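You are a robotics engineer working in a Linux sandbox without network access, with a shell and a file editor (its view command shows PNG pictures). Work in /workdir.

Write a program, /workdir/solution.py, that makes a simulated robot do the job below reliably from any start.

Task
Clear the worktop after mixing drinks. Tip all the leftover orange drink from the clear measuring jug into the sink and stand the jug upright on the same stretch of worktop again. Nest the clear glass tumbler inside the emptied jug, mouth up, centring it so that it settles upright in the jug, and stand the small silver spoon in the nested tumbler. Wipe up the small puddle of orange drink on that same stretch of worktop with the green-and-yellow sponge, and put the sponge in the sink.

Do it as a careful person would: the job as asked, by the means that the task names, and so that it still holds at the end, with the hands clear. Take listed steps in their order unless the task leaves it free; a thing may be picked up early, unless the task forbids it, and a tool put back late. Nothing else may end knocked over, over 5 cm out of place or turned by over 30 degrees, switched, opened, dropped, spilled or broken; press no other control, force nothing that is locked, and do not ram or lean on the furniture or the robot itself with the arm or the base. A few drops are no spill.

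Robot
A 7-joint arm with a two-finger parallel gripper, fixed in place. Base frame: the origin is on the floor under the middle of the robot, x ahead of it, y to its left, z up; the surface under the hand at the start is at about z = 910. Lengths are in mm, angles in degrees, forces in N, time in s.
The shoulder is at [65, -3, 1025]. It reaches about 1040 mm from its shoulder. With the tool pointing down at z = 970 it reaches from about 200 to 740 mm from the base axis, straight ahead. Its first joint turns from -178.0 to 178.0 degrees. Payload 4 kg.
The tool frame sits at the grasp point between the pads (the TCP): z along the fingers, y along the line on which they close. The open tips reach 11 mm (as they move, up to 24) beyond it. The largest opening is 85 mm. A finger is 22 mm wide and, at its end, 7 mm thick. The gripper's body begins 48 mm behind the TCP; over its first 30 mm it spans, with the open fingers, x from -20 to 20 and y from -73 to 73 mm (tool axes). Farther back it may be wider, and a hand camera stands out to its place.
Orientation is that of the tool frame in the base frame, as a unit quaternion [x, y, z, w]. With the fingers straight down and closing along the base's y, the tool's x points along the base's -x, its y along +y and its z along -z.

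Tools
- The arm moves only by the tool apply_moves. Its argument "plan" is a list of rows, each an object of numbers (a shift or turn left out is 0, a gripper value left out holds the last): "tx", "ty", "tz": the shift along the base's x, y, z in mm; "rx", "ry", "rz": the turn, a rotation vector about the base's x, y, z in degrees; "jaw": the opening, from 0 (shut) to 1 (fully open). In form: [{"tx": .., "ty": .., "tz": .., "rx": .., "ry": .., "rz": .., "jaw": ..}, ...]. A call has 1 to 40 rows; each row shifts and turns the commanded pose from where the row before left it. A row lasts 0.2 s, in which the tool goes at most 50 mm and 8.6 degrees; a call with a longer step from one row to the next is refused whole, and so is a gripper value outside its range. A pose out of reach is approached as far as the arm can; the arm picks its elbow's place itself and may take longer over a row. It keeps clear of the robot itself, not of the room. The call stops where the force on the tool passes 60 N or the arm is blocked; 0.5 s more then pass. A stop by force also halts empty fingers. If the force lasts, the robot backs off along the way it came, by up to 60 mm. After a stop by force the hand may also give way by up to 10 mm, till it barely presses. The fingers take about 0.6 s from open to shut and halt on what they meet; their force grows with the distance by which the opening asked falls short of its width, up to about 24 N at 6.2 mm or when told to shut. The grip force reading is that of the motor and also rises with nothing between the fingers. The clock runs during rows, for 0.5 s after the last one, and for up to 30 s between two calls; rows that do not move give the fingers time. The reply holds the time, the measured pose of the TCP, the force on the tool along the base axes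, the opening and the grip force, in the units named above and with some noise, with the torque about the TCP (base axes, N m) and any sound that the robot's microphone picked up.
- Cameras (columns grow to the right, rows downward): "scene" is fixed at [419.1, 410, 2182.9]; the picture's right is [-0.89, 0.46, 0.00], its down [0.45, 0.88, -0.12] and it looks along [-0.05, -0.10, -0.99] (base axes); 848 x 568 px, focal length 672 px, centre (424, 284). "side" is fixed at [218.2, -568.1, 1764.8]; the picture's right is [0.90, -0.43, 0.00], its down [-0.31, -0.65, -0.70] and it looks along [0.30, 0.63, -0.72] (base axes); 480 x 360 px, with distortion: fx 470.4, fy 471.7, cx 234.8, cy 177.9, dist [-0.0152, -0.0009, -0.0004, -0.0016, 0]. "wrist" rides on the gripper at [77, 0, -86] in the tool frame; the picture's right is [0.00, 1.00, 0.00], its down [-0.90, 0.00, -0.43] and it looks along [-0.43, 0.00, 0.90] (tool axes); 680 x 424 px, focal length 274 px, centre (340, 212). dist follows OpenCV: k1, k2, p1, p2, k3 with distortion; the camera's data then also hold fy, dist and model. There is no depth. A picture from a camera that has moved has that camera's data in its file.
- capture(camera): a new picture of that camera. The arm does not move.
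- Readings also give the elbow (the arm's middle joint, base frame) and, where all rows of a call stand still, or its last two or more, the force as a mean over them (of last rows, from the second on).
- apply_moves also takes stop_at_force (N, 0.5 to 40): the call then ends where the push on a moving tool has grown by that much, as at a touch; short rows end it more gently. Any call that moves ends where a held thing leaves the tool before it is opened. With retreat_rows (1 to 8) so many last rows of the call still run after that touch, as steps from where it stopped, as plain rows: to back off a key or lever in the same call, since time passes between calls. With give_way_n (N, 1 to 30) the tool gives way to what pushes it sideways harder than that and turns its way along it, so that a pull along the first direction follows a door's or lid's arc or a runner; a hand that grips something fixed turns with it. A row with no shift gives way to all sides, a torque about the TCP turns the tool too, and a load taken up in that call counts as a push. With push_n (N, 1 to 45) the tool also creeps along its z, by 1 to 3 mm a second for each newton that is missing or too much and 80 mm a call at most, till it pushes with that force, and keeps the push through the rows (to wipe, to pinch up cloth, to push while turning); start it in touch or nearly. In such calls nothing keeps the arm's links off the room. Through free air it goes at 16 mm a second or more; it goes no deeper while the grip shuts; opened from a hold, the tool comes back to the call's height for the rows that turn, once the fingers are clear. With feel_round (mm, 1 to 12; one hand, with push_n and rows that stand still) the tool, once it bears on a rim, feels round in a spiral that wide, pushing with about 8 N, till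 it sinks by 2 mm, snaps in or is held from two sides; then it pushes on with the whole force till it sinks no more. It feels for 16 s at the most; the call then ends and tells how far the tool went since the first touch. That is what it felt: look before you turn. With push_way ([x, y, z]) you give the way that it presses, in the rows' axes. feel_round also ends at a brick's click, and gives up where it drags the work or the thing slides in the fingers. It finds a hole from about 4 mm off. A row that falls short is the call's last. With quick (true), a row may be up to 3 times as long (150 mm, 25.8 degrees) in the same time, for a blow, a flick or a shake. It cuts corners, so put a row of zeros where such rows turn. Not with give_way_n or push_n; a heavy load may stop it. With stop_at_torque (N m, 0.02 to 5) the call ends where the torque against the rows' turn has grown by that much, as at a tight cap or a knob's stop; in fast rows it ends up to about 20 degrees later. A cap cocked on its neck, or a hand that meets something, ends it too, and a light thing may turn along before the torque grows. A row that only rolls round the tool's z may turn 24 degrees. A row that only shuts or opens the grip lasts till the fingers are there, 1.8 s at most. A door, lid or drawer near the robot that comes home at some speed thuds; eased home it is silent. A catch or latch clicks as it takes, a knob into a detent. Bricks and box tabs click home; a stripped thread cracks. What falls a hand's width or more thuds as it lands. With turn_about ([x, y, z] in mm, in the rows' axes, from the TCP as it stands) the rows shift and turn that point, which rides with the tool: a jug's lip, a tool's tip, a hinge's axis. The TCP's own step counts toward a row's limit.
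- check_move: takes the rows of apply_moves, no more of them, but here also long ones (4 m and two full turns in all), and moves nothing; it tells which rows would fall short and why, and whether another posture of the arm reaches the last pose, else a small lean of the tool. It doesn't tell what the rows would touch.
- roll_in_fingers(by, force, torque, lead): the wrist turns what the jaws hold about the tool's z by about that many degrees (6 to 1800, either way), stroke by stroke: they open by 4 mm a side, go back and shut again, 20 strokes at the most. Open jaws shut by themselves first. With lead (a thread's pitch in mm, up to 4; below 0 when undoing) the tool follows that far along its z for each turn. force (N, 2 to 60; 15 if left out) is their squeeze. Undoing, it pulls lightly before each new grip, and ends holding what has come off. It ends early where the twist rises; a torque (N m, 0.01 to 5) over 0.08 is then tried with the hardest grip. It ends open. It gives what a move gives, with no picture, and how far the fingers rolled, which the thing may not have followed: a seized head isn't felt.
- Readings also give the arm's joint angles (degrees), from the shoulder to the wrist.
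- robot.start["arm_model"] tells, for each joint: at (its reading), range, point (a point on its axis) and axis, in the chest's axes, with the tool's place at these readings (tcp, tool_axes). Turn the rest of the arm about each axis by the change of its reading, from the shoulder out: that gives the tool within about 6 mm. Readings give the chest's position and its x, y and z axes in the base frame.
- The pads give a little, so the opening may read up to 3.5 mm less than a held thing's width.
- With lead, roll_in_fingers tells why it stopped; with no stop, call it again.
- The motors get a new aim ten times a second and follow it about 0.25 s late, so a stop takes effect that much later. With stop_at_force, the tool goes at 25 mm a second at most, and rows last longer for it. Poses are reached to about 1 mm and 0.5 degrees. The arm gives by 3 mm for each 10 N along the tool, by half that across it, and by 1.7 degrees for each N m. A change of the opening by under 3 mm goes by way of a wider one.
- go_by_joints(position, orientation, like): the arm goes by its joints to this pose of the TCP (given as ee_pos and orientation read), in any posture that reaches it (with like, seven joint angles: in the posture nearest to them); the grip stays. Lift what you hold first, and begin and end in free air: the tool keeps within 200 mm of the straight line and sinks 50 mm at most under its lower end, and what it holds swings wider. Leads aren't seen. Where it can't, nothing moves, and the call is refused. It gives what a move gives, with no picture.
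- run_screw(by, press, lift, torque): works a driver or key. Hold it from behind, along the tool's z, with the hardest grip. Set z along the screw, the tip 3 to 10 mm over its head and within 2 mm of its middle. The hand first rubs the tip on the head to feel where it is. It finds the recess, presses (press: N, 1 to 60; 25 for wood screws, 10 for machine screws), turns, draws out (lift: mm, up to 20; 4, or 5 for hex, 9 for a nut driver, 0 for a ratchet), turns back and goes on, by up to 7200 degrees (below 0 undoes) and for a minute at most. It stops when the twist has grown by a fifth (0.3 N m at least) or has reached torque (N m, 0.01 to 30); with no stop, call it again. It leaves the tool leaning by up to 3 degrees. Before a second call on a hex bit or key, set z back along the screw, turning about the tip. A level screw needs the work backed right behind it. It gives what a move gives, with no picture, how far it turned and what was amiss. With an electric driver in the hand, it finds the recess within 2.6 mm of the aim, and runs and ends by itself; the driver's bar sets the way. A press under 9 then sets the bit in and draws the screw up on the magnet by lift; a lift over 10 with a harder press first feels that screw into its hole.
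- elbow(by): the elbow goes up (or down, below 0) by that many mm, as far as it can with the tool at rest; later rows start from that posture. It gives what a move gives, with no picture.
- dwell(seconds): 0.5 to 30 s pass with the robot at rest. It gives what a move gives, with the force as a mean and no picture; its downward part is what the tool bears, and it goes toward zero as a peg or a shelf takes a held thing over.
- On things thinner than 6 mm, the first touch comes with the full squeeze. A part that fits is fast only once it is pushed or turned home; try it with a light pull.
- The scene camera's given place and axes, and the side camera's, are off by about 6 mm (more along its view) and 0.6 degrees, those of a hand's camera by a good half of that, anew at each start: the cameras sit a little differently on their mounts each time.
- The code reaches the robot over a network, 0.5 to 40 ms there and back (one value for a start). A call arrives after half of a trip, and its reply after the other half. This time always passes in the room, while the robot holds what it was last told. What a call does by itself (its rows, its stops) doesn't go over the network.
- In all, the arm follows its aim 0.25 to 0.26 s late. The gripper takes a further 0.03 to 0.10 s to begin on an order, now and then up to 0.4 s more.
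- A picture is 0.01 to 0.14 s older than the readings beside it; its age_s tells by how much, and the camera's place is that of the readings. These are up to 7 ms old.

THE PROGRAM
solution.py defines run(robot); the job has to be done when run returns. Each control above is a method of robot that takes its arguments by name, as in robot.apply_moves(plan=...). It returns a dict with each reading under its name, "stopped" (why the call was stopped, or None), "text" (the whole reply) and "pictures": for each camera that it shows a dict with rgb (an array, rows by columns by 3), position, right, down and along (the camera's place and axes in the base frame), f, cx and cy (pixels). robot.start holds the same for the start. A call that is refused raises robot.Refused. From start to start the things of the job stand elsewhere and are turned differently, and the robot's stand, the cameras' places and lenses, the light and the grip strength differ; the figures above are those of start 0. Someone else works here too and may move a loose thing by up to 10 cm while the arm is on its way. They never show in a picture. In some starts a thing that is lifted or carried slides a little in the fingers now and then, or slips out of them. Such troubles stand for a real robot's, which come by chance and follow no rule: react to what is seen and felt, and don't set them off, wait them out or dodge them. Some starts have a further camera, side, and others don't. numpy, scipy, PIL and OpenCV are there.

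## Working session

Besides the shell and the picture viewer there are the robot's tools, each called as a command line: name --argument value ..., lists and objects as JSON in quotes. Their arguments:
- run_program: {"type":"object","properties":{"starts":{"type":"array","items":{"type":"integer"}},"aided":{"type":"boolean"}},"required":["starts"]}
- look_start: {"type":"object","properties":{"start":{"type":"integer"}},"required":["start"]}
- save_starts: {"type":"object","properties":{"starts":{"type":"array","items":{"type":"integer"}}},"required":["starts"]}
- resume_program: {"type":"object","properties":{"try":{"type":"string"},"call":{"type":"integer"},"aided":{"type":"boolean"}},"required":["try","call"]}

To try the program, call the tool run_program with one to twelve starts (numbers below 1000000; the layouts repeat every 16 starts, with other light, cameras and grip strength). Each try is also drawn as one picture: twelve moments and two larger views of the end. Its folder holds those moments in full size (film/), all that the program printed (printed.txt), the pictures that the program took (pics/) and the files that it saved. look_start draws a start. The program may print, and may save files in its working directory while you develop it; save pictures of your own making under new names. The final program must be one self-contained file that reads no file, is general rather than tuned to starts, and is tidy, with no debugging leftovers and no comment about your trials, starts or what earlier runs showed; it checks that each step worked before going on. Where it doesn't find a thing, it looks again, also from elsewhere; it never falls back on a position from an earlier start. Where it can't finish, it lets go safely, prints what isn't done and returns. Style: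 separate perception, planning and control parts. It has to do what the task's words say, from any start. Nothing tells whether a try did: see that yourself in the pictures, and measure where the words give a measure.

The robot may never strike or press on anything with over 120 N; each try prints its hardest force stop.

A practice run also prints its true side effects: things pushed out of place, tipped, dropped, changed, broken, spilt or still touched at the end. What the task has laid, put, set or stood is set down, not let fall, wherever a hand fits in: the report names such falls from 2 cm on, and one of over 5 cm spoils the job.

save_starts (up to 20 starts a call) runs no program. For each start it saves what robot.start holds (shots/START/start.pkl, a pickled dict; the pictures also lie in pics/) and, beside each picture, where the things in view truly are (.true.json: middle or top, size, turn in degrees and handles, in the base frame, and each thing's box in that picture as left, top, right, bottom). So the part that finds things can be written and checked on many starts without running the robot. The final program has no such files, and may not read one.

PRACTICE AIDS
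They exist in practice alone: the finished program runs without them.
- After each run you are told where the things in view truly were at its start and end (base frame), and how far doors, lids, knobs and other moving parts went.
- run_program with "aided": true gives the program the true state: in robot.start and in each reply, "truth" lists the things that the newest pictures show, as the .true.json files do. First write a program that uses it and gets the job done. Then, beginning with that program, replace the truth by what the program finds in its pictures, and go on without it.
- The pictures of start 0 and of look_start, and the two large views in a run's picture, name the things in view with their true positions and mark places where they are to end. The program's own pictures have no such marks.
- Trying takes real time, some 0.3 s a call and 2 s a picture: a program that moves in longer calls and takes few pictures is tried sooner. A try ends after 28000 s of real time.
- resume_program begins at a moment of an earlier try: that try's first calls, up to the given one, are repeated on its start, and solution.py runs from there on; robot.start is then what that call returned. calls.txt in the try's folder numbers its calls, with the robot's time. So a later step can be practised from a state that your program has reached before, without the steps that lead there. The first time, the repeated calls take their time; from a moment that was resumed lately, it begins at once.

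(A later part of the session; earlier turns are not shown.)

run_program --starts '[85,86,87,88,89,90]' --aided true

```text
start 85: the program ran to its end; ended at 540 s after 239 calls; force stops 0; side effects: none; picture: runs/019_start85/film.png
truly, at the start (base frame, mm): sponge middle [565.0, -242.0, 926.0]; sink bowl inside top [593.0, 200.0, 740.0], turned -90.0 degrees; measuring jug middle [599.0, -503.0, 982.0], turned -1.0 degrees; sink bowl middle [594.0, 200.0, 752.0], turned -90.0 degrees; right sink unit worktop top [588.0, -447.0, 910.0], turned -90.0 degrees; tumbler middle [634.0, -364.0, 956.0], turned -170.0 degrees; spoon middle [397.0, -599.0, 919.0], turned 155.0 degrees
truly, at the end (base frame, mm): sponge middle [560.0, 90.0, 756.0]; sink bowl inside top [593.0, 200.0, 740.0], turned -90.0 degrees; measuring jug middle [443.0, -384.0, 982.0], turned 14.0 degrees; sink bowl middle [594.0, 200.0, 752.0], turned -90.0 degrees; right sink unit worktop top [588.0, -447.0, 910.0], turned -90.0 degrees; tumbler middle [429.0, -387.0, 960.0], turned -178.0 degrees; spoon middle [449.0, -388.0, 1007.0], turned 180.0 degrees; tap spout middle [750.0, 200.0, 1182.0], turned to 0.0 degrees (shut 0.0, open 60.0); tap lever middle [828.0, 140.0, 982.0], turned to -0.0 degrees (shut 0.0, open 40.0); plug middle [822.0, 390.0, 926.0], turned -90.0 degrees
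truly, parts that move: sink unit cupboard drawer slides from 0 (shut) to 475 (open) mm: 0 at the start, 0 to 0 on the way, 0 at the end; tap spout turns from 0 (shut) to 60 (open) degrees: 0 at the start, 0 to 0 on the way, 0 at the end; tap lever turns from 0 (shut) to 40 (open) degrees: -0 at the start, -0 to -0 on the way, -0 at the end; right sink unit sink cupboard door turns from 0 (shut) to 94 (open) degrees: 0 at the start, 0 to 0 on the way, 0 at the end
Trouble: the spoon does not go into the tumbler
Trouble: the spoon is not to be seen
undone [] clock 539.6 real 1369

start 86: the program ran to its end; ended at 362 s after 161 calls; force stops 0; side effects: none; picture: runs/019_start86/film.png
truly, at the start (base frame, mm): sponge middle [815.0, 455.0, 926.0]; sink bowl inside top [278.0, 632.0, 740.0], turned -45.0 degrees; measuring jug middle [758.0, 152.0, 982.0], turned 90.0 degrees; sink bowl middle [279.0, 633.0, 752.0], turned -45.0 degrees; right sink unit worktop top [732.0, 170.0, 910.0], turned -45.0 degrees; tumbler middle [595.0, 471.0, 956.0], turned 2.0 degrees; spoon middle [486.0, 101.0, 919.0], turned -153.0 degrees
truly, at the end (base frame, mm): sponge middle [330.0, 530.0, 756.0]; sink bowl inside top [278.0, 632.0, 740.0], turned -45.0 degrees; measuring jug middle [637.0, 5.0, 982.0], turned 94.0 degrees; sink bowl middle [279.0, 633.0, 752.0], turned -45.0 degrees; right sink unit worktop top [732.0, 170.0, 910.0], turned -45.0 degrees; tumbler middle [640.0, -11.0, 960.0], turned -2.0 degrees; spoon middle [645.0, 9.0, 1007.0], turned -106.0 degrees; tap spout middle [389.0, 743.0, 1182.0], turned to 0.0 degrees (shut 0.0, open 60.0); tap lever middle [486.0, 756.0, 982.0], turned to -0.0 degrees (shut 0.0, open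 40.0); plug middle [305.0, 928.0, 926.0], turned -45.0 degrees
truly, parts that move: tap spout turns from 0 (shut) to 60 (open) degrees: 0 at the start, 0 to 0 on the way, 0 at the end; sink unit cupboard drawer slides from 0 (shut) to 475 (open) mm: 0 at the start, 0 to 0 on the way, 0 at the end; tap lever turns from 0 (shut) to 40 (open) degrees: -0 at the start, -0 to -0 on the way, -0 at the end; right sink unit sink cupboard door turns from 0 (shut) to 94 (open) degrees: 0 at the start, 0 to 0 on the way, 0 at the end
undone [] clock 362.3 real 1139

start 87: the program ran to its end; ended at 751 s after 338 calls; force stops 0; side effects: none; picture: runs/019_start87/film.png
truly, at the start (base frame, mm): sponge middle [894.0, -197.0, 926.0]; sink bowl inside top [643.0, 250.0, 740.0], turned -90.0 degrees; measuring jug middle [706.0, -402.0, 982.0], turned 104.0 degrees; sink bowl middle [645.0, 250.0, 752.0], turned -90.0 degrees; right sink unit worktop top [638.0, -398.0, 910.0], turned -90.0 degrees; tumbler middle [645.0, -175.0, 956.0], turned 166.0 degrees; spoon middle [444.0, -352.0, 919.0], turned 145.0 degrees; tap spout middle [800.0, 250.0, 1182.0], turned to 0.0 degrees (shut 0.0, open 60.0)
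truly, at the end (base frame, mm): sponge middle [642.0, 140.0, 756.0]; sink bowl inside top [643.0, 250.0, 740.0], turned -90.0 degrees; measuring jug middle [570.0, -288.0, 982.0], turned 24.0 degrees; sink bowl middle [645.0, 250.0, 752.0], turned -90.0 degrees; right sink unit worktop top [638.0, -398.0, 910.0], turned -90.0 degrees; tumbler middle [555.0, -294.0, 960.0], turned 173.0 degrees; spoon middle [575.0, -301.0, 1006.0], turned 163.0 degrees; tap spout middle [800.0, 250.0, 1182.0], turned to 0.0 degrees (shut 0.0, open 60.0); tap lever middle [878.0, 190.0, 982.0], turned to -0.0 degrees (shut 0.0, open 40.0); plug middle [872.0, 440.0, 926.0], turned -90.0 degrees
truly, parts that move: tap spout turns from 0 (shut) to 60 (open) degrees: 0 at the start, 0 to 0 on the way, 0 at the end; sink unit cupboard drawer slides from 0 (shut) to 475 (open) mm: 0 at the start, 0 to 0 on the way, 0 at the end; tap lever turns from 0 (shut) to 40 (open) degrees: -0 at the start, -0 to -0 on the way, -0 at the end
Trouble: the spoon slipped out of the fingers
Trouble: the spoon slipped out of the fingers
Trouble: the spoon is not where it was
Trouble: nothing within reach
Trouble: the spoon slipped out of the fingers
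undone [] clock 751.4 real 1833

start 88: the program ran to its end; ended at 570 s after 250 calls; force stops 0; side effects: none; picture: runs/019_start88/film.png
truly, at the start (base frame, mm): sponge middle [630.0, 216.0, 926.0]; sink bowl inside top [313.0, 596.0, 740.0], turned -45.0 degrees; measuring jug middle [794.0, 157.0, 982.0], turned -60.0 degrees; sink bowl middle [314.0, 597.0, 752.0], turned -45.0 degrees; right sink unit worktop top [768.0, 135.0, 910.0], turned -45.0 degrees; tumbler middle [778.0, 452.0, 956.0], turned -156.0 degrees; spoon middle [745.0, -204.0, 919.0], turned -84.0 degrees; tap spout middle [424.0, 707.0, 1182.0], turned to 0.0 degrees (shut 0.0, open 60.0)
truly, at the end (base frame, mm): sponge middle [365.0, 492.0, 756.0]; sink bowl inside top [313.0, 596.0, 740.0], turned -45.0 degrees; measuring jug middle [596.0, 18.0, 982.0], turned -57.0 degrees; sink bowl middle [314.0, 597.0, 752.0], turned -45.0 degrees; right sink unit worktop top [768.0, 135.0, 910.0], turned -45.0 degrees; tumbler middle [589.0, 31.0, 960.0], turned -150.0 degrees; spoon middle [619.0, 13.0, 1015.0], turned 121.0 degrees; tap spout middle [424.0, 707.0, 1182.0], turned to 0.0 degrees (shut 0.0, open 60.0); tap lever middle [521.0, 720.0, 982.0], turned to -0.0 degrees (shut 0.0, open 40.0); plug middle [341.0, 892.0, 926.0], turned -45.0 degrees
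truly, parts that move: tap spout turns from 0 (shut) to 60 (open) degrees: 0 at the start, 0 to 0 on the way, 0 at the end; sink unit cupboard drawer slides from 0 (shut) to 475 (open) mm: 0 at the start, 0 to 0 on the way, 0 at the end; tap lever turns from 0 (shut) to 40 (open) degrees: -0 at the start, -0 to -0 on the way, -0 at the end; right sink unit sink cupboard door turns from 0 (shut) to 94 (open) degrees: 0 at the start, 0 to 0 on the way, 0 at the end
Trouble: the spoon does not go into the tumbler
Trouble: the spoon is not where it was
undone [] clock 570.2 real 1444

start 89: the program ran to its end; ended at 544 s after 245 calls; force stops 0; side effects: none; picture: runs/019_start89/film.png
truly, at the start (base frame, mm): sponge middle [542.0, 350.0, 926.0]; sink bowl inside top [243.0, 596.0, 740.0], turned -45.0 degrees; measuring jug middle [779.0, 152.0, 982.0], turned -83.0 degrees; sink bowl middle [244.0, 597.0, 752.0], turned -45.0 degrees; right sink unit worktop top [697.0, 135.0, 910.0], turned -45.0 degrees; tumbler middle [718.0, 352.0, 956.0], turned -52.0 degrees; spoon middle [597.0, 34.0, 919.0], turned -115.0 degrees
truly, at the end (base frame, mm): sponge middle [292.0, 491.0, 756.0]; sink bowl inside top [243.0, 596.0, 740.0], turned -45.0 degrees; measuring jug middle [662.0, -124.0, 982.0], turned -68.0 degrees; sink bowl middle [244.0, 597.0, 752.0], turned -45.0 degrees; right sink unit worktop top [697.0, 135.0, 910.0], turned -45.0 degrees; tumbler middle [654.0, -110.0, 960.0], turned -27.0 degrees; spoon middle [668.0, -125.0, 1006.0], turned 134.0 degrees; tap spout middle [354.0, 707.0, 1182.0], turned to 0.0 degrees (shut 0.0, open 60.0); tap lever middle [451.0, 720.0, 982.0], turned to -0.0 degrees (shut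 0.0, open 40.0); plug middle [270.0, 892.0, 926.0], turned -45.0 degrees
truly, parts that move: sink unit cupboard drawer slides from 0 (shut) to 475 (open) mm: 0 at the start, 0 to 0 on the way, 0 at the end; tap spout turns from 0 (shut) to 60 (open) degrees: 0 at the start, 0 to 0 on the way, 0 at the end; tap lever turns from 0 (shut) to 40 (open) degrees: -0 at the start, -0 to -0 on the way, -0 at the end
Trouble: the tumbler slipped out of the fingers
Trouble: nothing within reach
undone [] clock 544.2 real 1482

start 90: the program ran to its end; ended at 455 s after 202 calls; force stops 0; side effects: none; picture: runs/019_start90/film.png
truly, at the start (base frame, mm): sponge middle [663.0, 288.0, 926.0]; sink bowl inside top [278.0, 561.0, 740.0], turned -45.0 degrees; measuring jug middle [795.0, 145.0, 982.0], turned -45.0 degrees; sink bowl middle [279.0, 562.0, 752.0], turned -45.0 degrees; right sink unit worktop top [732.0, 99.0, 910.0], turned -45.0 degrees; tumbler middle [660.0, 74.0, 956.0], turned 69.0 degrees; spoon middle [824.0, -204.0, 919.0], turned -82.0 degrees
truly, at the end (base frame, mm): sponge middle [330.0, 457.0, 756.0]; sink bowl inside top [278.0, 561.0, 740.0], turned -45.0 degrees; measuring jug middle [597.0, -87.0, 982.0], turned -65.0 degrees; sink bowl middle [279.0, 562.0, 752.0], turned -45.0 degrees; right sink unit worktop top [732.0, 99.0, 910.0], turned -45.0 degrees; tumbler middle [590.0, -73.0, 960.0], turned 73.0 degrees; spoon middle [613.0, -83.0, 1010.0], turned 129.0 degrees; tap spout middle [389.0, 672.0, 1182.0], turned to 0.0 degrees (shut 0.0, open 60.0); tap lever middle [486.0, 685.0, 982.0], turned to -0.0 degrees (shut 0.0, open 40.0); plug middle [305.0, 857.0, 926.0], turned -45.0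 degrees
truly, parts that move: sink unit cupboard drawer slides from 0 (shut) to 475 (open) mm: 0 at the start, 0 to 0 on the way, 0 at the end; tap spout turns from 0 (shut) to 60 (open) degrees: 0 at the start, 0 to 0 on the way, 0 at the end; tap lever turns from 0 (shut) to 40 (open) degrees: -0 at the start, -0 to -0 on the way, -0 at the end
Trouble: the spoon slipped out of the fingers
Trouble: stopped in row 1: the held thing left the tool; the commanded pose is now the measured one
Trouble: the spoon slipped out of the fingers
undone [] clock 454.6 real 1265
```

```bash
cd /workdir && timeout 100 python dev/digest.py 85 86 87 88 89 90; for n in 87 90; do echo "=== $n"; grep -A150 'wrong hold' runs/019_start$n/dev.txt | grep -v 'travel/swing\|survey\|calibrate\|bystanders\|find sponge\|find jug\|find tumbler\|/rest' | cut -c1-215 | sed 's/stand_spoon\/stand_spoon\///; s/ q \[[^]]*\]//' | head -60; done
```

```text
== 85
   109 !!! wrong hold by -24.0
   118 !!! Trouble: the spoon does not go into the tumbler
   144 !!! Trouble: the spoon is not to be seen
   188 MOVED spoon [443.0, -387.0, 1017.0] -> [449.0, -388.0, 1007.0] yaw 180.0 180.0 tilt 60
   239 !!! undone [] clock 539.6 real 1369
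   jugn7 38 32 | tumblern7 33 29 36 | spoonn7 48 28 | spongen7 27 25 | jugn1 13 13 14 13 18 19 19 15 | Hjug 16/10 15/15 11/18 14/6 | drink_left 0.033 | tumblern1 13 15 19 21 22 20 | Htumbler 21/7 23/6 | spoonn1 20 20 20 19 16 18 19 16 | Hspoon 8/5 7/8 7/2 4/23 6/3 5/4 | jugn6 27 | tumblern6 28 31 | spoonn6 20!(545,-419,-3°) | spongen6 22 | spoon_scores 4.4,4.7 12.2,8.1 | spongen1 13 13 16 | puddle_left 0.074
== 86
   104 !!! wrong hold by 16.0
   111 MOVED spoon [642.0, 0.0, 1012.0] -> [645.0, 9.0, 1007.0] yaw -105.0 -106.0 tilt 60
   161 !!! undone [] clock 362.3 real 1139
   jugn7 38 | tumblern7 36 | spoonn7 38 | spongen7 27!(-3,-4,56°) | jugn1 15 13 13!(1,-0,-7°) 14 17 19 16 | Hjug 16/11 14/10 10/5 11/32 13/9 | drink_left 0.030 | tumblern1 19 16 19 17 15 20 22 20 | Htumbler 16/5 18/8 23/5 20/3 | spoonn1 14 12 | Hspoon 4/13 | spoon_scores 11.3,8.6 | spongen1 15 14 17 | puddle_left 0.069
== 87
   108 !!! Trouble: the spoon slipped out of the fingers
   141 !!! Trouble: the spoon slipped out of the fingers
   164 MOVED spoon [381.0, -167.0, 919.0] -> [389.0, -219.0, 919.0] yaw -90.0 -90.0 tilt 0
   167 !!! Trouble: the spoon is not where it was
   201 !!! wrong hold by 16.0
   205 !!! Trouble: nothing within reach
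   246 !!! Trouble: the spoon slipped out of the fingers
   338 !!! undone [] clock 751.4 real 1833
   jugn7 36 41 31 32 39 32 | tumblern7 28 33 42 22 31 27 38 29 38 24 33 | spoonn7 48 33 30 31 41 29 | spongen7 27 34 23 28 34!(-4,0,-28°) 26 | jugn1 14 13 14 14 17 18 18 15 | Hjug 13/17 14/11 11/12 14/16 | drink_left 0.028 | tumblern1 17 15 19 22 21 21 | Htumbler 22/6 21/8 | spoonn1 18 17 18 18 16 19 16 19 10 19 17 17 20 17 19 17 | Hspoon 6/11 6/11 6/3 4/63 8/4 6/11 | spoon_scores 14.2,9.1 | spongen1 15 14 18 | puddle_left 0.093
== 88
   109 !!! wrong hold by -24.0
   120 !!! Trouble: the spoon does not go into the tumbler
   160 MOVED spoon [416.0, 147.0, 919.0] -> [505.0, 175.0, 919.0] yaw -37.0 -38.0 tilt 14
   163 !!! Trouble: the spoon is not where it was
   204 MOVED spoon [611.0, 21.0, 1018.0] -> [619.0, 13.0, 1015.0] yaw 116.0 121.0 tilt 99
   250 !!! undone [] clock 570.2 real 1444
   jugn7 42 29 27 | tumblern7 33 27 33 28 35 | spoonn7 36 30 30 | spongen7 34 33 33 | jugn1 14 13 16 14 13 18 18 15 | Hjug 17/16 18/14 13/20 15/19 15/20 16/3 | drink_left 0.011 | tumblern1 20 16 21 17 14 18 23 22 21 | Htumbler 18/8 20/5 21/5 24/7 | spoonn1 16 15 20 20 13!(-7,6,3°) 17 16 | Hspoon 8/4 5/39 6/14 3/36 | spoon_scores 8.5,4.1 | spongen1 15 15 17 | puddle_left 0.097
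== 89
   85 !!! Trouble: the tumbler slipped out of the fingers
   142 !!! wrong hold by 24.0
   147 !!! Trouble: nothing within reach
   245 !!! undone [] clock 544.2 real 1482
   jugn7 38 26 29 | tumblern7 32 21 30 36 | spoonn7 50 42 47 | spongen7 29 31 24 | jugn1 15 14 16 13 16 19 18 16 | Hjug 18/12 15/19 11/8 14/28 16/15 | drink_left 0.024 | tumblern1 17 14 17 14 8 14 9 18 22 21 20 | Htumbler 17/3 19/6 19/10 19/9 25/7 | spoonn1 20 18 17 20 18 | Hspoon 7/3 3/14 8/6 8/9 | spoon_scores 13.0,6.9 | spongen1 14 13 18 | puddle_left 0.085
== 90
   80 !!! Trouble: the spoon slipped out of the fingers
   81 !!! Trouble: stopped in row 1: the held thing left the tool; the commanded pose is now the measured one
   114 !!! Trouble: the spoon slipped out of the fingers
   141 MOVED spoon [731.0, -179.0, 919.0] -> [725.0, -177.0, 924.0] yaw -114.0 -124.0 tilt 79
   146 !!! wrong hold by -16.0
   157 MOVED spoon [603.0, -77.0, 1015.0] -> [613.0, -83.0, 1010.0] yaw 123.0 129.0 tilt 91
   202 !!! undone [] clock 454.6 real 1265
   jugn7 42 31 25 | tumblern7 35 21 29 25 34 | spoonn7 32 26 44 | spongen7 32 38 34 | jugn1 17 15 15 13 14 17 15 | Hjug 16/8 17/7 14/13 15/9 | drink_left 0.002 | tumblern1 15 10 18 21 21 | Htumbler 17/9 23/5 | spoonn1 18 17 16 16 20 17 | Hspoon 3/5 | spoon_scores 9.5,4.6 | spongen1 16 16 19 | puddle_left 0.095
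=== 87
!!! wrong hold by 16.0
205 look_at_jug/look/snap wrist
   HELD spoon true centre in tool [42.3 -1.1 24.5] thought [40.5 -0.  11.9] tilt 24 w 11.0
!!! Trouble: nothing within reach
207 clear_hand/put/snap wrist
   HELD spoon true centre in tool [42.2 -0.2 25. ] thought [40.5 -0.  11.9] tilt 16 w 11.0
   # find_in_hand spoon score 4.5 apart 63.4 centre [40.5 -0.2 24. ] turn [ -1.3 -17.   -0.2] t1.5
208 clear_hand/put/lower/feel 470.9 [515.7, -72.1, 946.8] F [0.5, 0.1, -0.4] w 11.0 23.8 
209 clear_hand/put/lower/feel 472.8 [516.3, -72.1, 935.2] F [-0.3, -0.3, 1.0] w 11.0 23.9 stopped in row 7: the force on the tool changed by as much as was aske
210 clear_hand/put/let_go/set_fingers 473.9 [516.3, -72.1, 935.1] F [1.0, 0.2, 0.0] w 29.8 0.0 
212 clear_hand/put/go 477.1 [518.6, -71.8, 995.9] F [0.2, -0.1, -0.2] w 29.8 0.0 
213 clear_hand/put/snap wrist
   # find spoon n1 score 16.7 at [553.9 -78.4] err [-2.1 -0.4  0. ] yaw 0 t1.6
214 clear_hand/rise/go 481.2 [519.1, -73.3, 1139.9] F [-0.4, -0.4, -0.8] w 29.8 0.1 
   # find spoon n7 score 41.4 at [554.  -78.2] err [-2.  -0.2  0. ] yaw 0 t6.5
233 take_for_jug/take/pick_up/set_fingers 529.1 [316.1, -168.5, 1199.1] F [-0.1, 0.8, 0.2] w 29.8 0.0 
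238 take_for_jug/take/pick_up/aimed/snap wrist
   # find spoon n1 score 19.6 at [553.7 -78.3] err [-2.3 -0.3  0. ] yaw -0 t1.4
239 take_for_jug/take/pick_up/feel 542.2 [507.5, -72.1, 955.3] F [-0.5, 0.0, -0.2] w 29.8 0.0 
240 take_for_jug/take/pick_up/aimed/snap wrist
   # find spoon n1 score 17.1 at [553.4 -78.3] err [-2.6 -0.3  0. ] yaw 0 t1.5
241 take_for_jug/take/pick_up/lower/feel 544.7 [509.2, -71.5, 946.9] F [-0.1, -0.5, 0.6] w 29.8 0.2 
242 take_for_jug/take/pick_up/lower/feel 547.3 [509.2, -71.3, 935.2] F [-0.2, 1.6, 0.9] w 29.8 0.1 stopped in row 10: the force on the tool changed by as much as 
243 take_for_jug/take/pick_up/close_on/set_fingers 548.2 [509.5, -71.0, 935.8] F [1.3, 0.5, 1.9] w 11.5 23.4 
245 take_for_jug/take/pick_up/go 550.5 [509.4, -71.3, 949.4] F [0.3, -0.4, -0.6] w 11.5 24.0 
246 take_for_jug/take/pick_up/go 552.4 [490.0, -68.8, 1004.2] F [0.7, 0.0, -0.4] w 0.0 19.2 stopped in row 6: the held thing left the tool; the commanded pose is
!!! Trouble: the spoon slipped out of the fingers
247 clear_hand/rise/go 554.9 [489.3, -68.4, 1139.3] F [0.2, 0.5, 0.3] w 0.0 18.8 
   # find spoon n7 score 29.3 at [543.7 -78.6] err [-1.3 -0.6  0. ] yaw -0 t6.1
266 take_for_jug/take/pick_up/set_fingers 599.1 [374.5, -143.9, 1206.6] F [0.8, 0.5, 0.7] w 30.0 0.0 
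269 take_for_jug/take/pick_up/aimed/snap wrist
   # find spoon n1 score 19.4 at [543.1 -79.2] err [-1.9 -1.2  0. ] yaw -0 t1.4
270 take_for_jug/take/pick_up/feel 606.7 [497.8, -70.2, 955.2] F [-0.2, -0.2, 0.6] w 30.0 0.0 
271 take_for_jug/take/pick_up/aimed/snap wrist
   # find spoon n1 score 16.7 at [543.3 -79.2] err [-1.7 -1.2  0. ] yaw 0 t1.4
272 take_for_jug/take/pick_up/lower/feel 609.0 [499.2, -70.7, 948.1] F [0.9, 0.1, 0.2] w 30.0 0.0 
273 take_for_jug/take/pick_up/lower/feel 611.6 [499.7, -71.2, 935.3] F [-0.3, 0.5, -0.3] w 30.0 0.0 stopped in row 10: the force on the tool changed by as much a
274 take_for_jug/take/pick_up/close_on/set_fingers 612.7 [500.0, -71.1, 935.9] F [0.9, 0.5, 1.9] w 11.1 24.1 
276 take_for_jug/take/pick_up/go 614.8 [499.9, -71.0, 950.5] F [0.0, -0.9, -0.5] w 11.1 23.5 
277 take_for_jug/take/pick_up/go 616.5 [478.7, -66.8, 1005.7] F [0.0, -0.4, 0.0] w 11.1 23.7 
278 take_for_jug/take/pick_up/snap wrist
   HELD spoon true centre in tool [41.5 -0.3 24.3] thought [40.7 -0.  23.8] tilt 2 w 11.1
   # find_in_hand spoon score 7.7 apart 3.5 centre [40.4  0.1 23.2] turn [-0.1  0.9 -0.4] t1.5
280 look_at_jug/look/snap wrist
   HELD spoon true centre in tool [41.6 -0.3 25.5] thought [40.7 -0.  23.8] tilt 27 w 11.1
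284 snap wrist
   HELD spoon true centre in tool [39.9 -0.1 26.4] thought [40.7 -0.  23.8] tilt 72 w 11.1
   # find_in_hand spoon score 5.9 apart 10.9 centre [39.7 -0.  25.5] turn [-1.2 -2.6  0.4] t1.9
285 lower/feel 638.4 [572.9, -300.0, 1074.0] F [0.8, 0.0, -0.9] w 11.1 23.1 
286 lower/feel 640.4 [572.6, -299.9, 1062.3] F [-0.2, -0.4, -0.5] w 11.1 23.9 stopped in row 7: the force on the tool changed by as much as was aske
   MOVED spoon [573.0, -300.0, 1015.0] -> [575.0, -301.0, 1006.0] yaw 164.0 163.0 tilt 60
287 let_go/set_fingers 641.3 [572.6, -299.9, 1062.5] F [0.0, 0.1, -0.6] w 30.0 0.0 
289 go 646.2 [522.4, -286.6, 1142.2] F [-0.6, -0.4, -1.2] w 30.0 0.1 
294 look_at_jug/look/snap wrist
298 look_at_jug/look/snap wrist
   # spoon_scores 14.2,9.1 t1.4
299 wipe_puddle/wipe_puddle/take/pick_up/set_fingers 669.7 [517.2, -272.1, 1173.5] F [0.7, 0.4, -0.1] w 84.9 0.1 
304 wipe_puddle/wipe_puddle/take/pick_up/aimed/snap wrist
305 wipe_puddle/wipe_puddle/take/pick_up/feel 678.7 [878.7, -188.8, 962.7] F [-0.6, 0.1, -0.1] w 84.9 0.0 
306 wipe_puddle/wipe_puddle/take/pick_up/aimed/snap wrist
=== 90
!!! wrong hold by -16.0
150 look_at_jug/look/snap wrist
   HELD spoon true centre in tool [41.9  3.4 26.9] thought [38.  -0.7 37.1] tilt 62 w 2.9
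155 snap wrist
   HELD spoon true centre in tool [40.9  3.6 31.1] thought [38.  -0.7 37.1] tilt 96 w 2.9
156 lower/feel 359.1 [601.8, -76.4, 1083.9] F [-0.2, -1.0, -0.6] w 2.9 28.5 
157 lower/feel 361.2 [601.0, -77.6, 1068.8] F [0.3, -0.6, 0.3] w 2.9 28.3 stopped in row 8: the force on the tool changed by as much as was aske
   MOVED spoon [603.0, -77.0, 1015.0] -> [613.0, -83.0, 1010.0] yaw 123.0 129.0 tilt 91
158 let_go/set_fingers 362.2 [601.0, -77.5, 1068.8] F [-0.9, -0.2, -0.4] w 30.2 0.0 
160 go 367.1 [565.1, -48.5, 1155.7] F [-0.3, 0.6, 0.3] w 30.2 0.0 
165 look_at_jug/look/snap wrist
167 look_at_jug/look/snap wrist
   # spoon_scores 9.5,4.6 t1.2
168 wipe_puddle/wipe_puddle/take/pick_up/set_fingers 385.1 [546.6, -67.8, 1173.6] F [-0.1, 0.5, -0.8] w 85.0 0.0 
172 wipe_puddle/wipe_puddle/take/pick_up/aimed/snap wrist
173 wipe_puddle/wipe_puddle/take/pick_up/feel 393.6 [658.1, 284.1, 962.3] F [0.0, 0.2, -0.5] w 85.0 0.1 
174 wipe_puddle/wipe_puddle/take/pick_up/aimed/snap wrist
175 wipe_puddle/wipe_puddle/take/pick_up/feel 395.7 [660.7, 285.5, 943.0] F [-0.1, 0.2, 0.3] w 85.0 0.1 
176 wipe_puddle/wipe_puddle/take/pick_up/close_on/set_fingers 397.6 [660.4, 285.3, 946.0] F [0.2, 0.7, 3.9] w 45.7 6.7 
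178 wipe_puddle/wipe_puddle/take/pick_up/go 399.5 [659.7, 285.2, 958.1] F [-0.9, 0.3, -0.8] w 45.1 5.1 
179 wipe_puddle/wipe_puddle/take/pick_up/go 401.1 [644.0, 277.4, 1002.0] F [0.3, 0.2, 0.2] w 45.1 5.2 
180 wipe_puddle/wipe_puddle/take/pick_up/snap wrist
   HELD sponge true centre in tool [-0.2 -0.4 24.3] thought [ 0.8  0.  17.6] tilt None w 45.1
182 wipe_puddle/wipe_puddle/lower/feel 407.8 [440.1, 164.2, 955.3] F [-0.1, -0.5, 0.0] w 45.1 4.3 
183 wipe_puddle/wipe_puddle/lower/feel 409.5 [441.2, 164.5, 947.4] F [-0.9, 0.1, 2.5] w 45.7 5.8 stopped in row 6: the force on the tool changed by as much as was aske
184 wipe_puddle/wipe_puddle/go 418.0 [469.4, 147.5, 946.8] F [1.4, -0.7, 1.9] w 45.7 5.9 
185 wipe_puddle/wipe_puddle/go 423.7 [437.9, 164.5, 946.4] F [-1.2, -1.4, 4.9] w 45.7 6.8 
186 wipe_puddle/wipe_puddle/go 425.9 [439.5, 165.7, 1031.5] F [0.1, 0.8, -0.5] w 45.3 4.9 
188 wipe_puddle/wipe_puddle/look/snap wrist
   HELD sponge true centre in tool [-0.9 -0.5 24.4] thought [ 0.8  0.  17.6] tilt None w 45.3
191 wipe_puddle/wipe_puddle/look/snap wrist
   HELD sponge true centre in tool [-1.3 -0.2 24.5] thought [ 0.8  0.  17.6] tilt None w 45.3
   # puddle_left 0.095 t0.0
193 lay_sponge_in_sink/go 439.0 [327.8, 454.2, 817.1] F [-0.1, 0.4, 0.2] w 45.3 4.9 
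194 lay_sponge_in_sink/lower/feel 440.9 [327.5, 455.5, 784.3] F [0.2, 0.1, -0.1] w 45.3 4.7 
195 lay_sponge_in_sink/lower/feel 442.4 [327.5, 455.0, 779.7] F [0.3, 0.0, 1.7] w 45.3 5.3 stopped in row 5: the force on the tool changed by as much as was aske
196 lay_sponge_in_sink/let_go/set_fingers 443.5 [327.5, 455.0, 779.6] F [-0.6, -0.1, 0.0] w 85.1 0.0 
198 lay_sponge_in_sink/go 448.2 [326.9, 454.5, 1012.1] F [0.2, 0.7, -0.2] w 85.1 0.1 
201 lay_sponge_in_sink/look/snap wrist
202 clear_hand/rise/go 454.6 [235.7, 489.0, 1140.4] F [0.2, 0.4, -0.7] w 85.1 0.0 
!!! undone [] clock 454.6 real 1265
```

```bash
cd /workdir && for n in 90 87; do echo "=== $n"; grep -B12 'Trouble: the spoon slipped' runs/019_start$n/dev.txt | grep -v '/rest' | cut -c1-235 | sed 's/stand_spoon\/stand_spoon\///; s/ q \[[^]]*\]//' | head -56; done; echo === 85;  grep -A75 'wrong hold' runs/019_start85/dev.txt | grep -v 'travel/swing\|/rest\|survey/look' | cut -c1-215 | sed 's/stand_spoon\/stand_spoon\///; s/ q \[[^]]*\]//' | head -50
```

```text
=== 90
72 stand_spoon/take_for_jug/take/pick_up/aimed/snap wrist
   # find spoon n1 score 18.1 at [ 823.9 -203. ] err [-0.1  1.   0. ] yaw 1 t1.5
73 stand_spoon/take_for_jug/take/pick_up/feel 176.2 [810.7, -153.0, 956.5] F [-0.8, -0.3, -0.3] w 29.9 0.0 
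74 stand_spoon/take_for_jug/take/pick_up/aimed/snap wrist
   # find spoon n1 score 17.0 at [ 823.8 -203.1] err [-0.2  0.9  0. ] yaw 1 t1.5
75 stand_spoon/take_for_jug/take/pick_up/lower/feel 178.6 [812.7, -156.9, 949.5] F [-0.1, 0.6, -0.3] w 29.9 0.0 
76 stand_spoon/take_for_jug/take/pick_up/lower/feel 181.3 [812.8, -156.0, 937.9] F [0.0, -0.8, 1.3] w 29.9 0.2 stopped in row 11: the force on the tool changed by as much as was ask
   MOVED spoon [824.0, -204.0, 919.0] -> [828.0, -203.0, 924.0] yaw -82.0 -83.0 tilt 77
77 stand_spoon/take_for_jug/take/pick_up/close_on/set_fingers 182.7 [813.6, -155.5, 947.2] F [-1.3, 1.4, 9.5] w 2.3 28.4 
79 stand_spoon/take_for_jug/take/pick_up/go 184.6 [811.1, -157.8, 952.9] F [0.3, 0.5, -0.8] w 2.3 27.5 
80 stand_spoon/take_for_jug/take/pick_up/go 186.3 [791.4, -152.8, 1008.1] F [-0.1, 0.3, 0.4] w 0.1 27.3 
!!! Trouble: the spoon slipped out of the fingers
--
106 stand_spoon/take_for_jug/take/pick_up/aimed/snap wrist
   # find spoon n1 score 16.4 at [ 762.1 -195.8] err [-0.9  1.2  0. ] yaw 1 t1.8
107 stand_spoon/take_for_jug/take/pick_up/feel 255.4 [764.7, -144.6, 957.3] F [-0.5, 0.3, -0.1] w 29.8 0.0 
108 stand_spoon/take_for_jug/take/pick_up/aimed/snap wrist
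   # find spoon n1 score 15.9 at [ 762.7 -196.2] err [-0.3  0.8  0. ] yaw 1 t1.9
109 stand_spoon/take_for_jug/take/pick_up/lower/feel 258.3 [765.5, -148.0, 948.6] F [0.2, -0.2, -0.5] w 29.8 0.1 
110 stand_spoon/take_for_jug/take/pick_up/lower/feel 260.9 [765.5, -148.4, 938.1] F [0.7, 0.3, 2.0] w 29.8 0.1 stopped in row 10: the force on the tool changed by as much as was ask
   MOVED spoon [763.0, -197.0, 919.0] -> [758.0, -196.0, 924.0] yaw -98.0 -106.0 tilt 80
111 stand_spoon/take_for_jug/take/pick_up/close_on/set_fingers 262.0 [765.7, -148.3, 938.6] F [-0.2, 0.5, 1.8] w 3.3 28.4 
113 stand_spoon/take_for_jug/take/pick_up/go 264.0 [764.5, -147.7, 951.2] F [-0.5, 0.2, 0.2] w 3.3 28.9 
114 stand_spoon/take_for_jug/take/pick_up/go 266.1 [744.6, -141.6, 1007.8] F [0.6, 0.2, 0.1] w 0.0 27.0 stopped in row 6: the held thing left the tool; the commanded pose is 
!!! Trouble: the spoon slipped out of the fingers
=== 87
99 stand_spoon/take_for_jug/take/pick_up/travel/swing 234.3 [391.3, -128.2, 994.7] F [1.4, 0.2, -0.6] w 30.2 0.0 
100 stand_spoon/take_for_jug/take/pick_up/aimed/snap wrist
   # find spoon n1 score 17.5 at [ 389.6 -177.6] err [-1.4  1.4  0. ] yaw -2 t1.5
101 stand_spoon/take_for_jug/take/pick_up/feel 238.1 [392.3, -131.3, 955.0] F [-1.1, 0.0, 0.3] w 30.2 0.0 
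102 stand_spoon/take_for_jug/take/pick_up/aimed/snap wrist
   # find spoon n1 score 16.0 at [ 389.6 -177.1] err [-1.4  1.9  0. ] yaw -2 t1.9
103 stand_spoon/take_for_jug/take/pick_up/lower/feel 241.0 [391.7, -133.4, 946.4] F [0.0, 0.1, 0.3] w 30.2 0.1 
104 stand_spoon/take_for_jug/take/pick_up/lower/feel 243.5 [392.8, -132.1, 935.1] F [0.4, 0.0, 0.9] w 30.5 0.5 stopped in row 10: the force on the tool changed by as much as was ask
105 stand_spoon/take_for_jug/take/pick_up/close_on/set_fingers 244.8 [393.0, -132.1, 936.1] F [-0.9, 0.1, 2.5] w 11.2 24.1 
107 stand_spoon/take_for_jug/take/pick_up/go 246.8 [389.6, -133.2, 950.7] F [-0.3, 0.1, -1.1] w 11.2 23.6 
108 stand_spoon/take_for_jug/take/pick_up/go 248.8 [371.7, -126.1, 1004.9] F [0.0, 0.0, -0.3] w 0.0 18.2 stopped in row 6: the held thing left the tool; the commanded pose is 
!!! Trouble: the spoon slipped out of the fingers
--
132 stand_spoon/take_for_jug/take/pick_up/travel/swing 309.5 [381.5, -119.1, 995.2] F [0.3, -0.4, 0.2] w 30.1 0.0 
133 stand_spoon/take_for_jug/take/pick_up/aimed/snap wrist
   # find spoon n1 score 19.1 at [ 383.  -167.2] err [-1.   1.8  0. ] yaw -0 t1.7
134 stand_spoon/take_for_jug/take/pick_up/feel 313.6 [381.9, -120.8, 954.9] F [0.0, -0.5, -0.7] w 30.1 0.0 
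135 stand_spoon/take_for_jug/take/pick_up/aimed/snap wrist
   # find spoon n1 score 16.5 at [ 383.  -166.7] err [-1.   2.3  0. ] yaw -0 t1.9
136 stand_spoon/take_for_jug/take/pick_up/lower/feel 316.5 [382.4, -122.5, 946.4] F [0.4, -0.3, 0.7] w 30.1 0.1 
137 stand_spoon/take_for_jug/take/pick_up/lower/feel 319.1 [383.3, -122.5, 935.0] F [-0.1, 0.3, 0.9] w 30.1 0.1 stopped in row 10: the force on the tool changed by as much as was ask
138 stand_spoon/take_for_jug/take/pick_up/close_on/set_fingers 320.2 [383.2, -122.6, 935.6] F [-0.6, -0.4, 3.0] w 11.0 23.7 
140 stand_spoon/take_for_jug/take/pick_up/go 322.2 [381.4, -121.9, 949.9] F [-0.5, -0.5, 0.5] w 8.7 2.7 
141 stand_spoon/take_for_jug/take/pick_up/go 323.3 [373.2, -118.9, 973.2] F [-0.2, -0.3, 0.1] w 0.0 19.0 stopped in row 3: the held thing left the tool; the commanded pose is 
!!! Trouble: the spoon slipped out of the fingers
--
237 take_for_jug/take/pick_up/travel/swing 538.4 [505.1, -70.5, 995.1] F [-1.2, -0.7, 0.5] w 29.8 0.1 
238 take_for_jug/take/pick_up/aimed/snap wrist
   # find spoon n1 score 19.6 at [553.7 -78.3] err [-2.3 -0.3  0. ] yaw -0 t1.4
239 take_for_jug/take/pick_up/feel 542.2 [507.5, -72.1, 955.3] F [-0.5, 0.0, -0.2] w 29.8 0.0 
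240 take_for_jug/take/pick_up/aimed/snap wrist
   # find spoon n1 score 17.1 at [553.4 -78.3] err [-2.6 -0.3  0. ] yaw 0 t1.5
241 take_for_jug/take/pick_up/lower/feel 544.7 [509.2, -71.5, 946.9] F [-0.1, -0.5, 0.6] w 29.8 0.2 
242 take_for_jug/take/pick_up/lower/feel 547.3 [509.2, -71.3, 935.2] F [-0.2, 1.6, 0.9] w 29.8 0.1 stopped in row 10: the force on the tool changed by as much as was ask
243 take_for_jug/take/pick_up/close_on/set_fingers 548.2 [509.5, -71.0, 935.8] F [1.3, 0.5, 1.9] w 11.5 23.4 
245 take_for_jug/take/pick_up/go 550.5 [509.4, -71.3, 949.4] F [0.3, -0.4, -0.6] w 11.5 24.0 
246 take_for_jug/take/pick_up/go 552.4 [490.0, -68.8, 1004.2] F [0.7, 0.0, -0.4] w 0.0 19.2 stopped in row 6: the held thing left the tool; the commanded pose is 
!!! Trouble: the spoon slipped out of the fingers
=== 85
!!! wrong hold by -24.0
113 look_at_jug/look/snap wrist
   HELD spoon true centre in tool [42.7  0.5 25.2] thought [36.8  0.  40.2] tilt 26 w 11.2
   # find jug n1 score 18.7 at [ 429.5 -386.4] err [-0.5 -0.2  0.5] yaw -1 t0.7
   # find tumbler n1 score 21.2 at [ 429.9 -387.2] err [ 0.9 -0.2  0. ] yaw -2 t0.0
116 snap wrist
   HELD spoon true centre in tool [42.8  0.3 25.6] thought [36.8  0.  40.2] tilt 52 w 11.2
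117 lower/feel 263.9 [446.0, -377.8, 1125.8] F [1.6, 0.2, -0.3] w 11.2 22.9 stopped in row 24: the force on the tool changed by as much as was ask
118 retracing/back_along/go 266.8 [447.6, -377.6, 1227.3] F [-0.5, -0.4, -0.3] w 11.2 22.7 
!!! Trouble: the spoon does not go into the tumbler
122 clear_hand/put/snap wrist
   HELD spoon true centre in tool [42.5  0.3 26.5] thought [36.8  0.  40.2] tilt 22 w 11.2
   # find_in_hand spoon score 4.1 apart 22.8 centre [52.7 -0.3 40.6] turn [-1.3 -0.6 -1.8] t1.4
123 clear_hand/put/lower/feel 278.7 [348.7, -134.8, 943.9] F [0.1, 0.0, 0.0] w 11.2 23.2 
124 clear_hand/put/lower/feel 280.3 [349.6, -134.2, 936.3] F [0.0, 0.5, 0.3] w 11.2 23.2 stopped in row 5: the force on the tool changed by as much as was aske
125 clear_hand/put/let_go/set_fingers 281.2 [349.4, -134.4, 936.3] F [-0.2, 0.0, 0.8] w 30.1 0.0 
127 clear_hand/put/go 284.4 [349.8, -117.0, 994.0] F [0.1, -1.0, 0.2] w 30.1 0.0 
128 clear_hand/put/snap wrist
   # find spoon n1 score 17.9 at [ 347.2 -188.7] err [0.2 1.3 0. ] yaw 0 t1.6
129 clear_hand/rise/go 288.5 [350.8, -116.6, 1140.7] F [0.4, -0.1, 0.5] w 30.1 0.0 
144 survey scene
   # calibrate_wrist (array([ 0.9, -2.4, -2. ]), array([-0. , -0. , -0.2])) t2.3
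   # find jug n6 score 27.4 at [ 429.5 -387.1] err [ 0.5 -0.   0.5] yaw -2 t4.5
   # find tumbler n6 score 28.0 at [ 429.9 -387.6] err [ 0.9 -0.6 -4. ] yaw -2 t0.9
   # find spoon n6 score 19.8 at [ 892.3 -608.6] err [ 545.3 -418.6    0. ] yaw -3 t6.1
   # find sponge n6 score 22.5 at [ 565.8 -243.4] err [ 0.8 -1.4 -0.5] yaw 63 t2.1
   # find tumbler n6 score 30.9 at [ 429.9 -387.7] err [ 0.9 -0.7  0. ] yaw -2 t0.1
   # spoon_scores 4.4,4.7 t3.0
   # find_bystanders (29, np.float64(206.0)) t1.4
!!! Trouble: the spoon is not to be seen
145 clear_hand/rise/go 333.6 [417.7, -208.7, 1198.8] F [-0.1, 0.0, 0.1] w 30.1 0.0 
165 survey scene
   # calibrate_wrist (array([ 0.7, -1.6, -1.7]), array([ 0. , -0. , -0.3])) t3.9
   # find jug n7 score 32.3 at [ 428.9 -387.1] err [-0.1  0.1  0.5] yaw -1 t5.3
```

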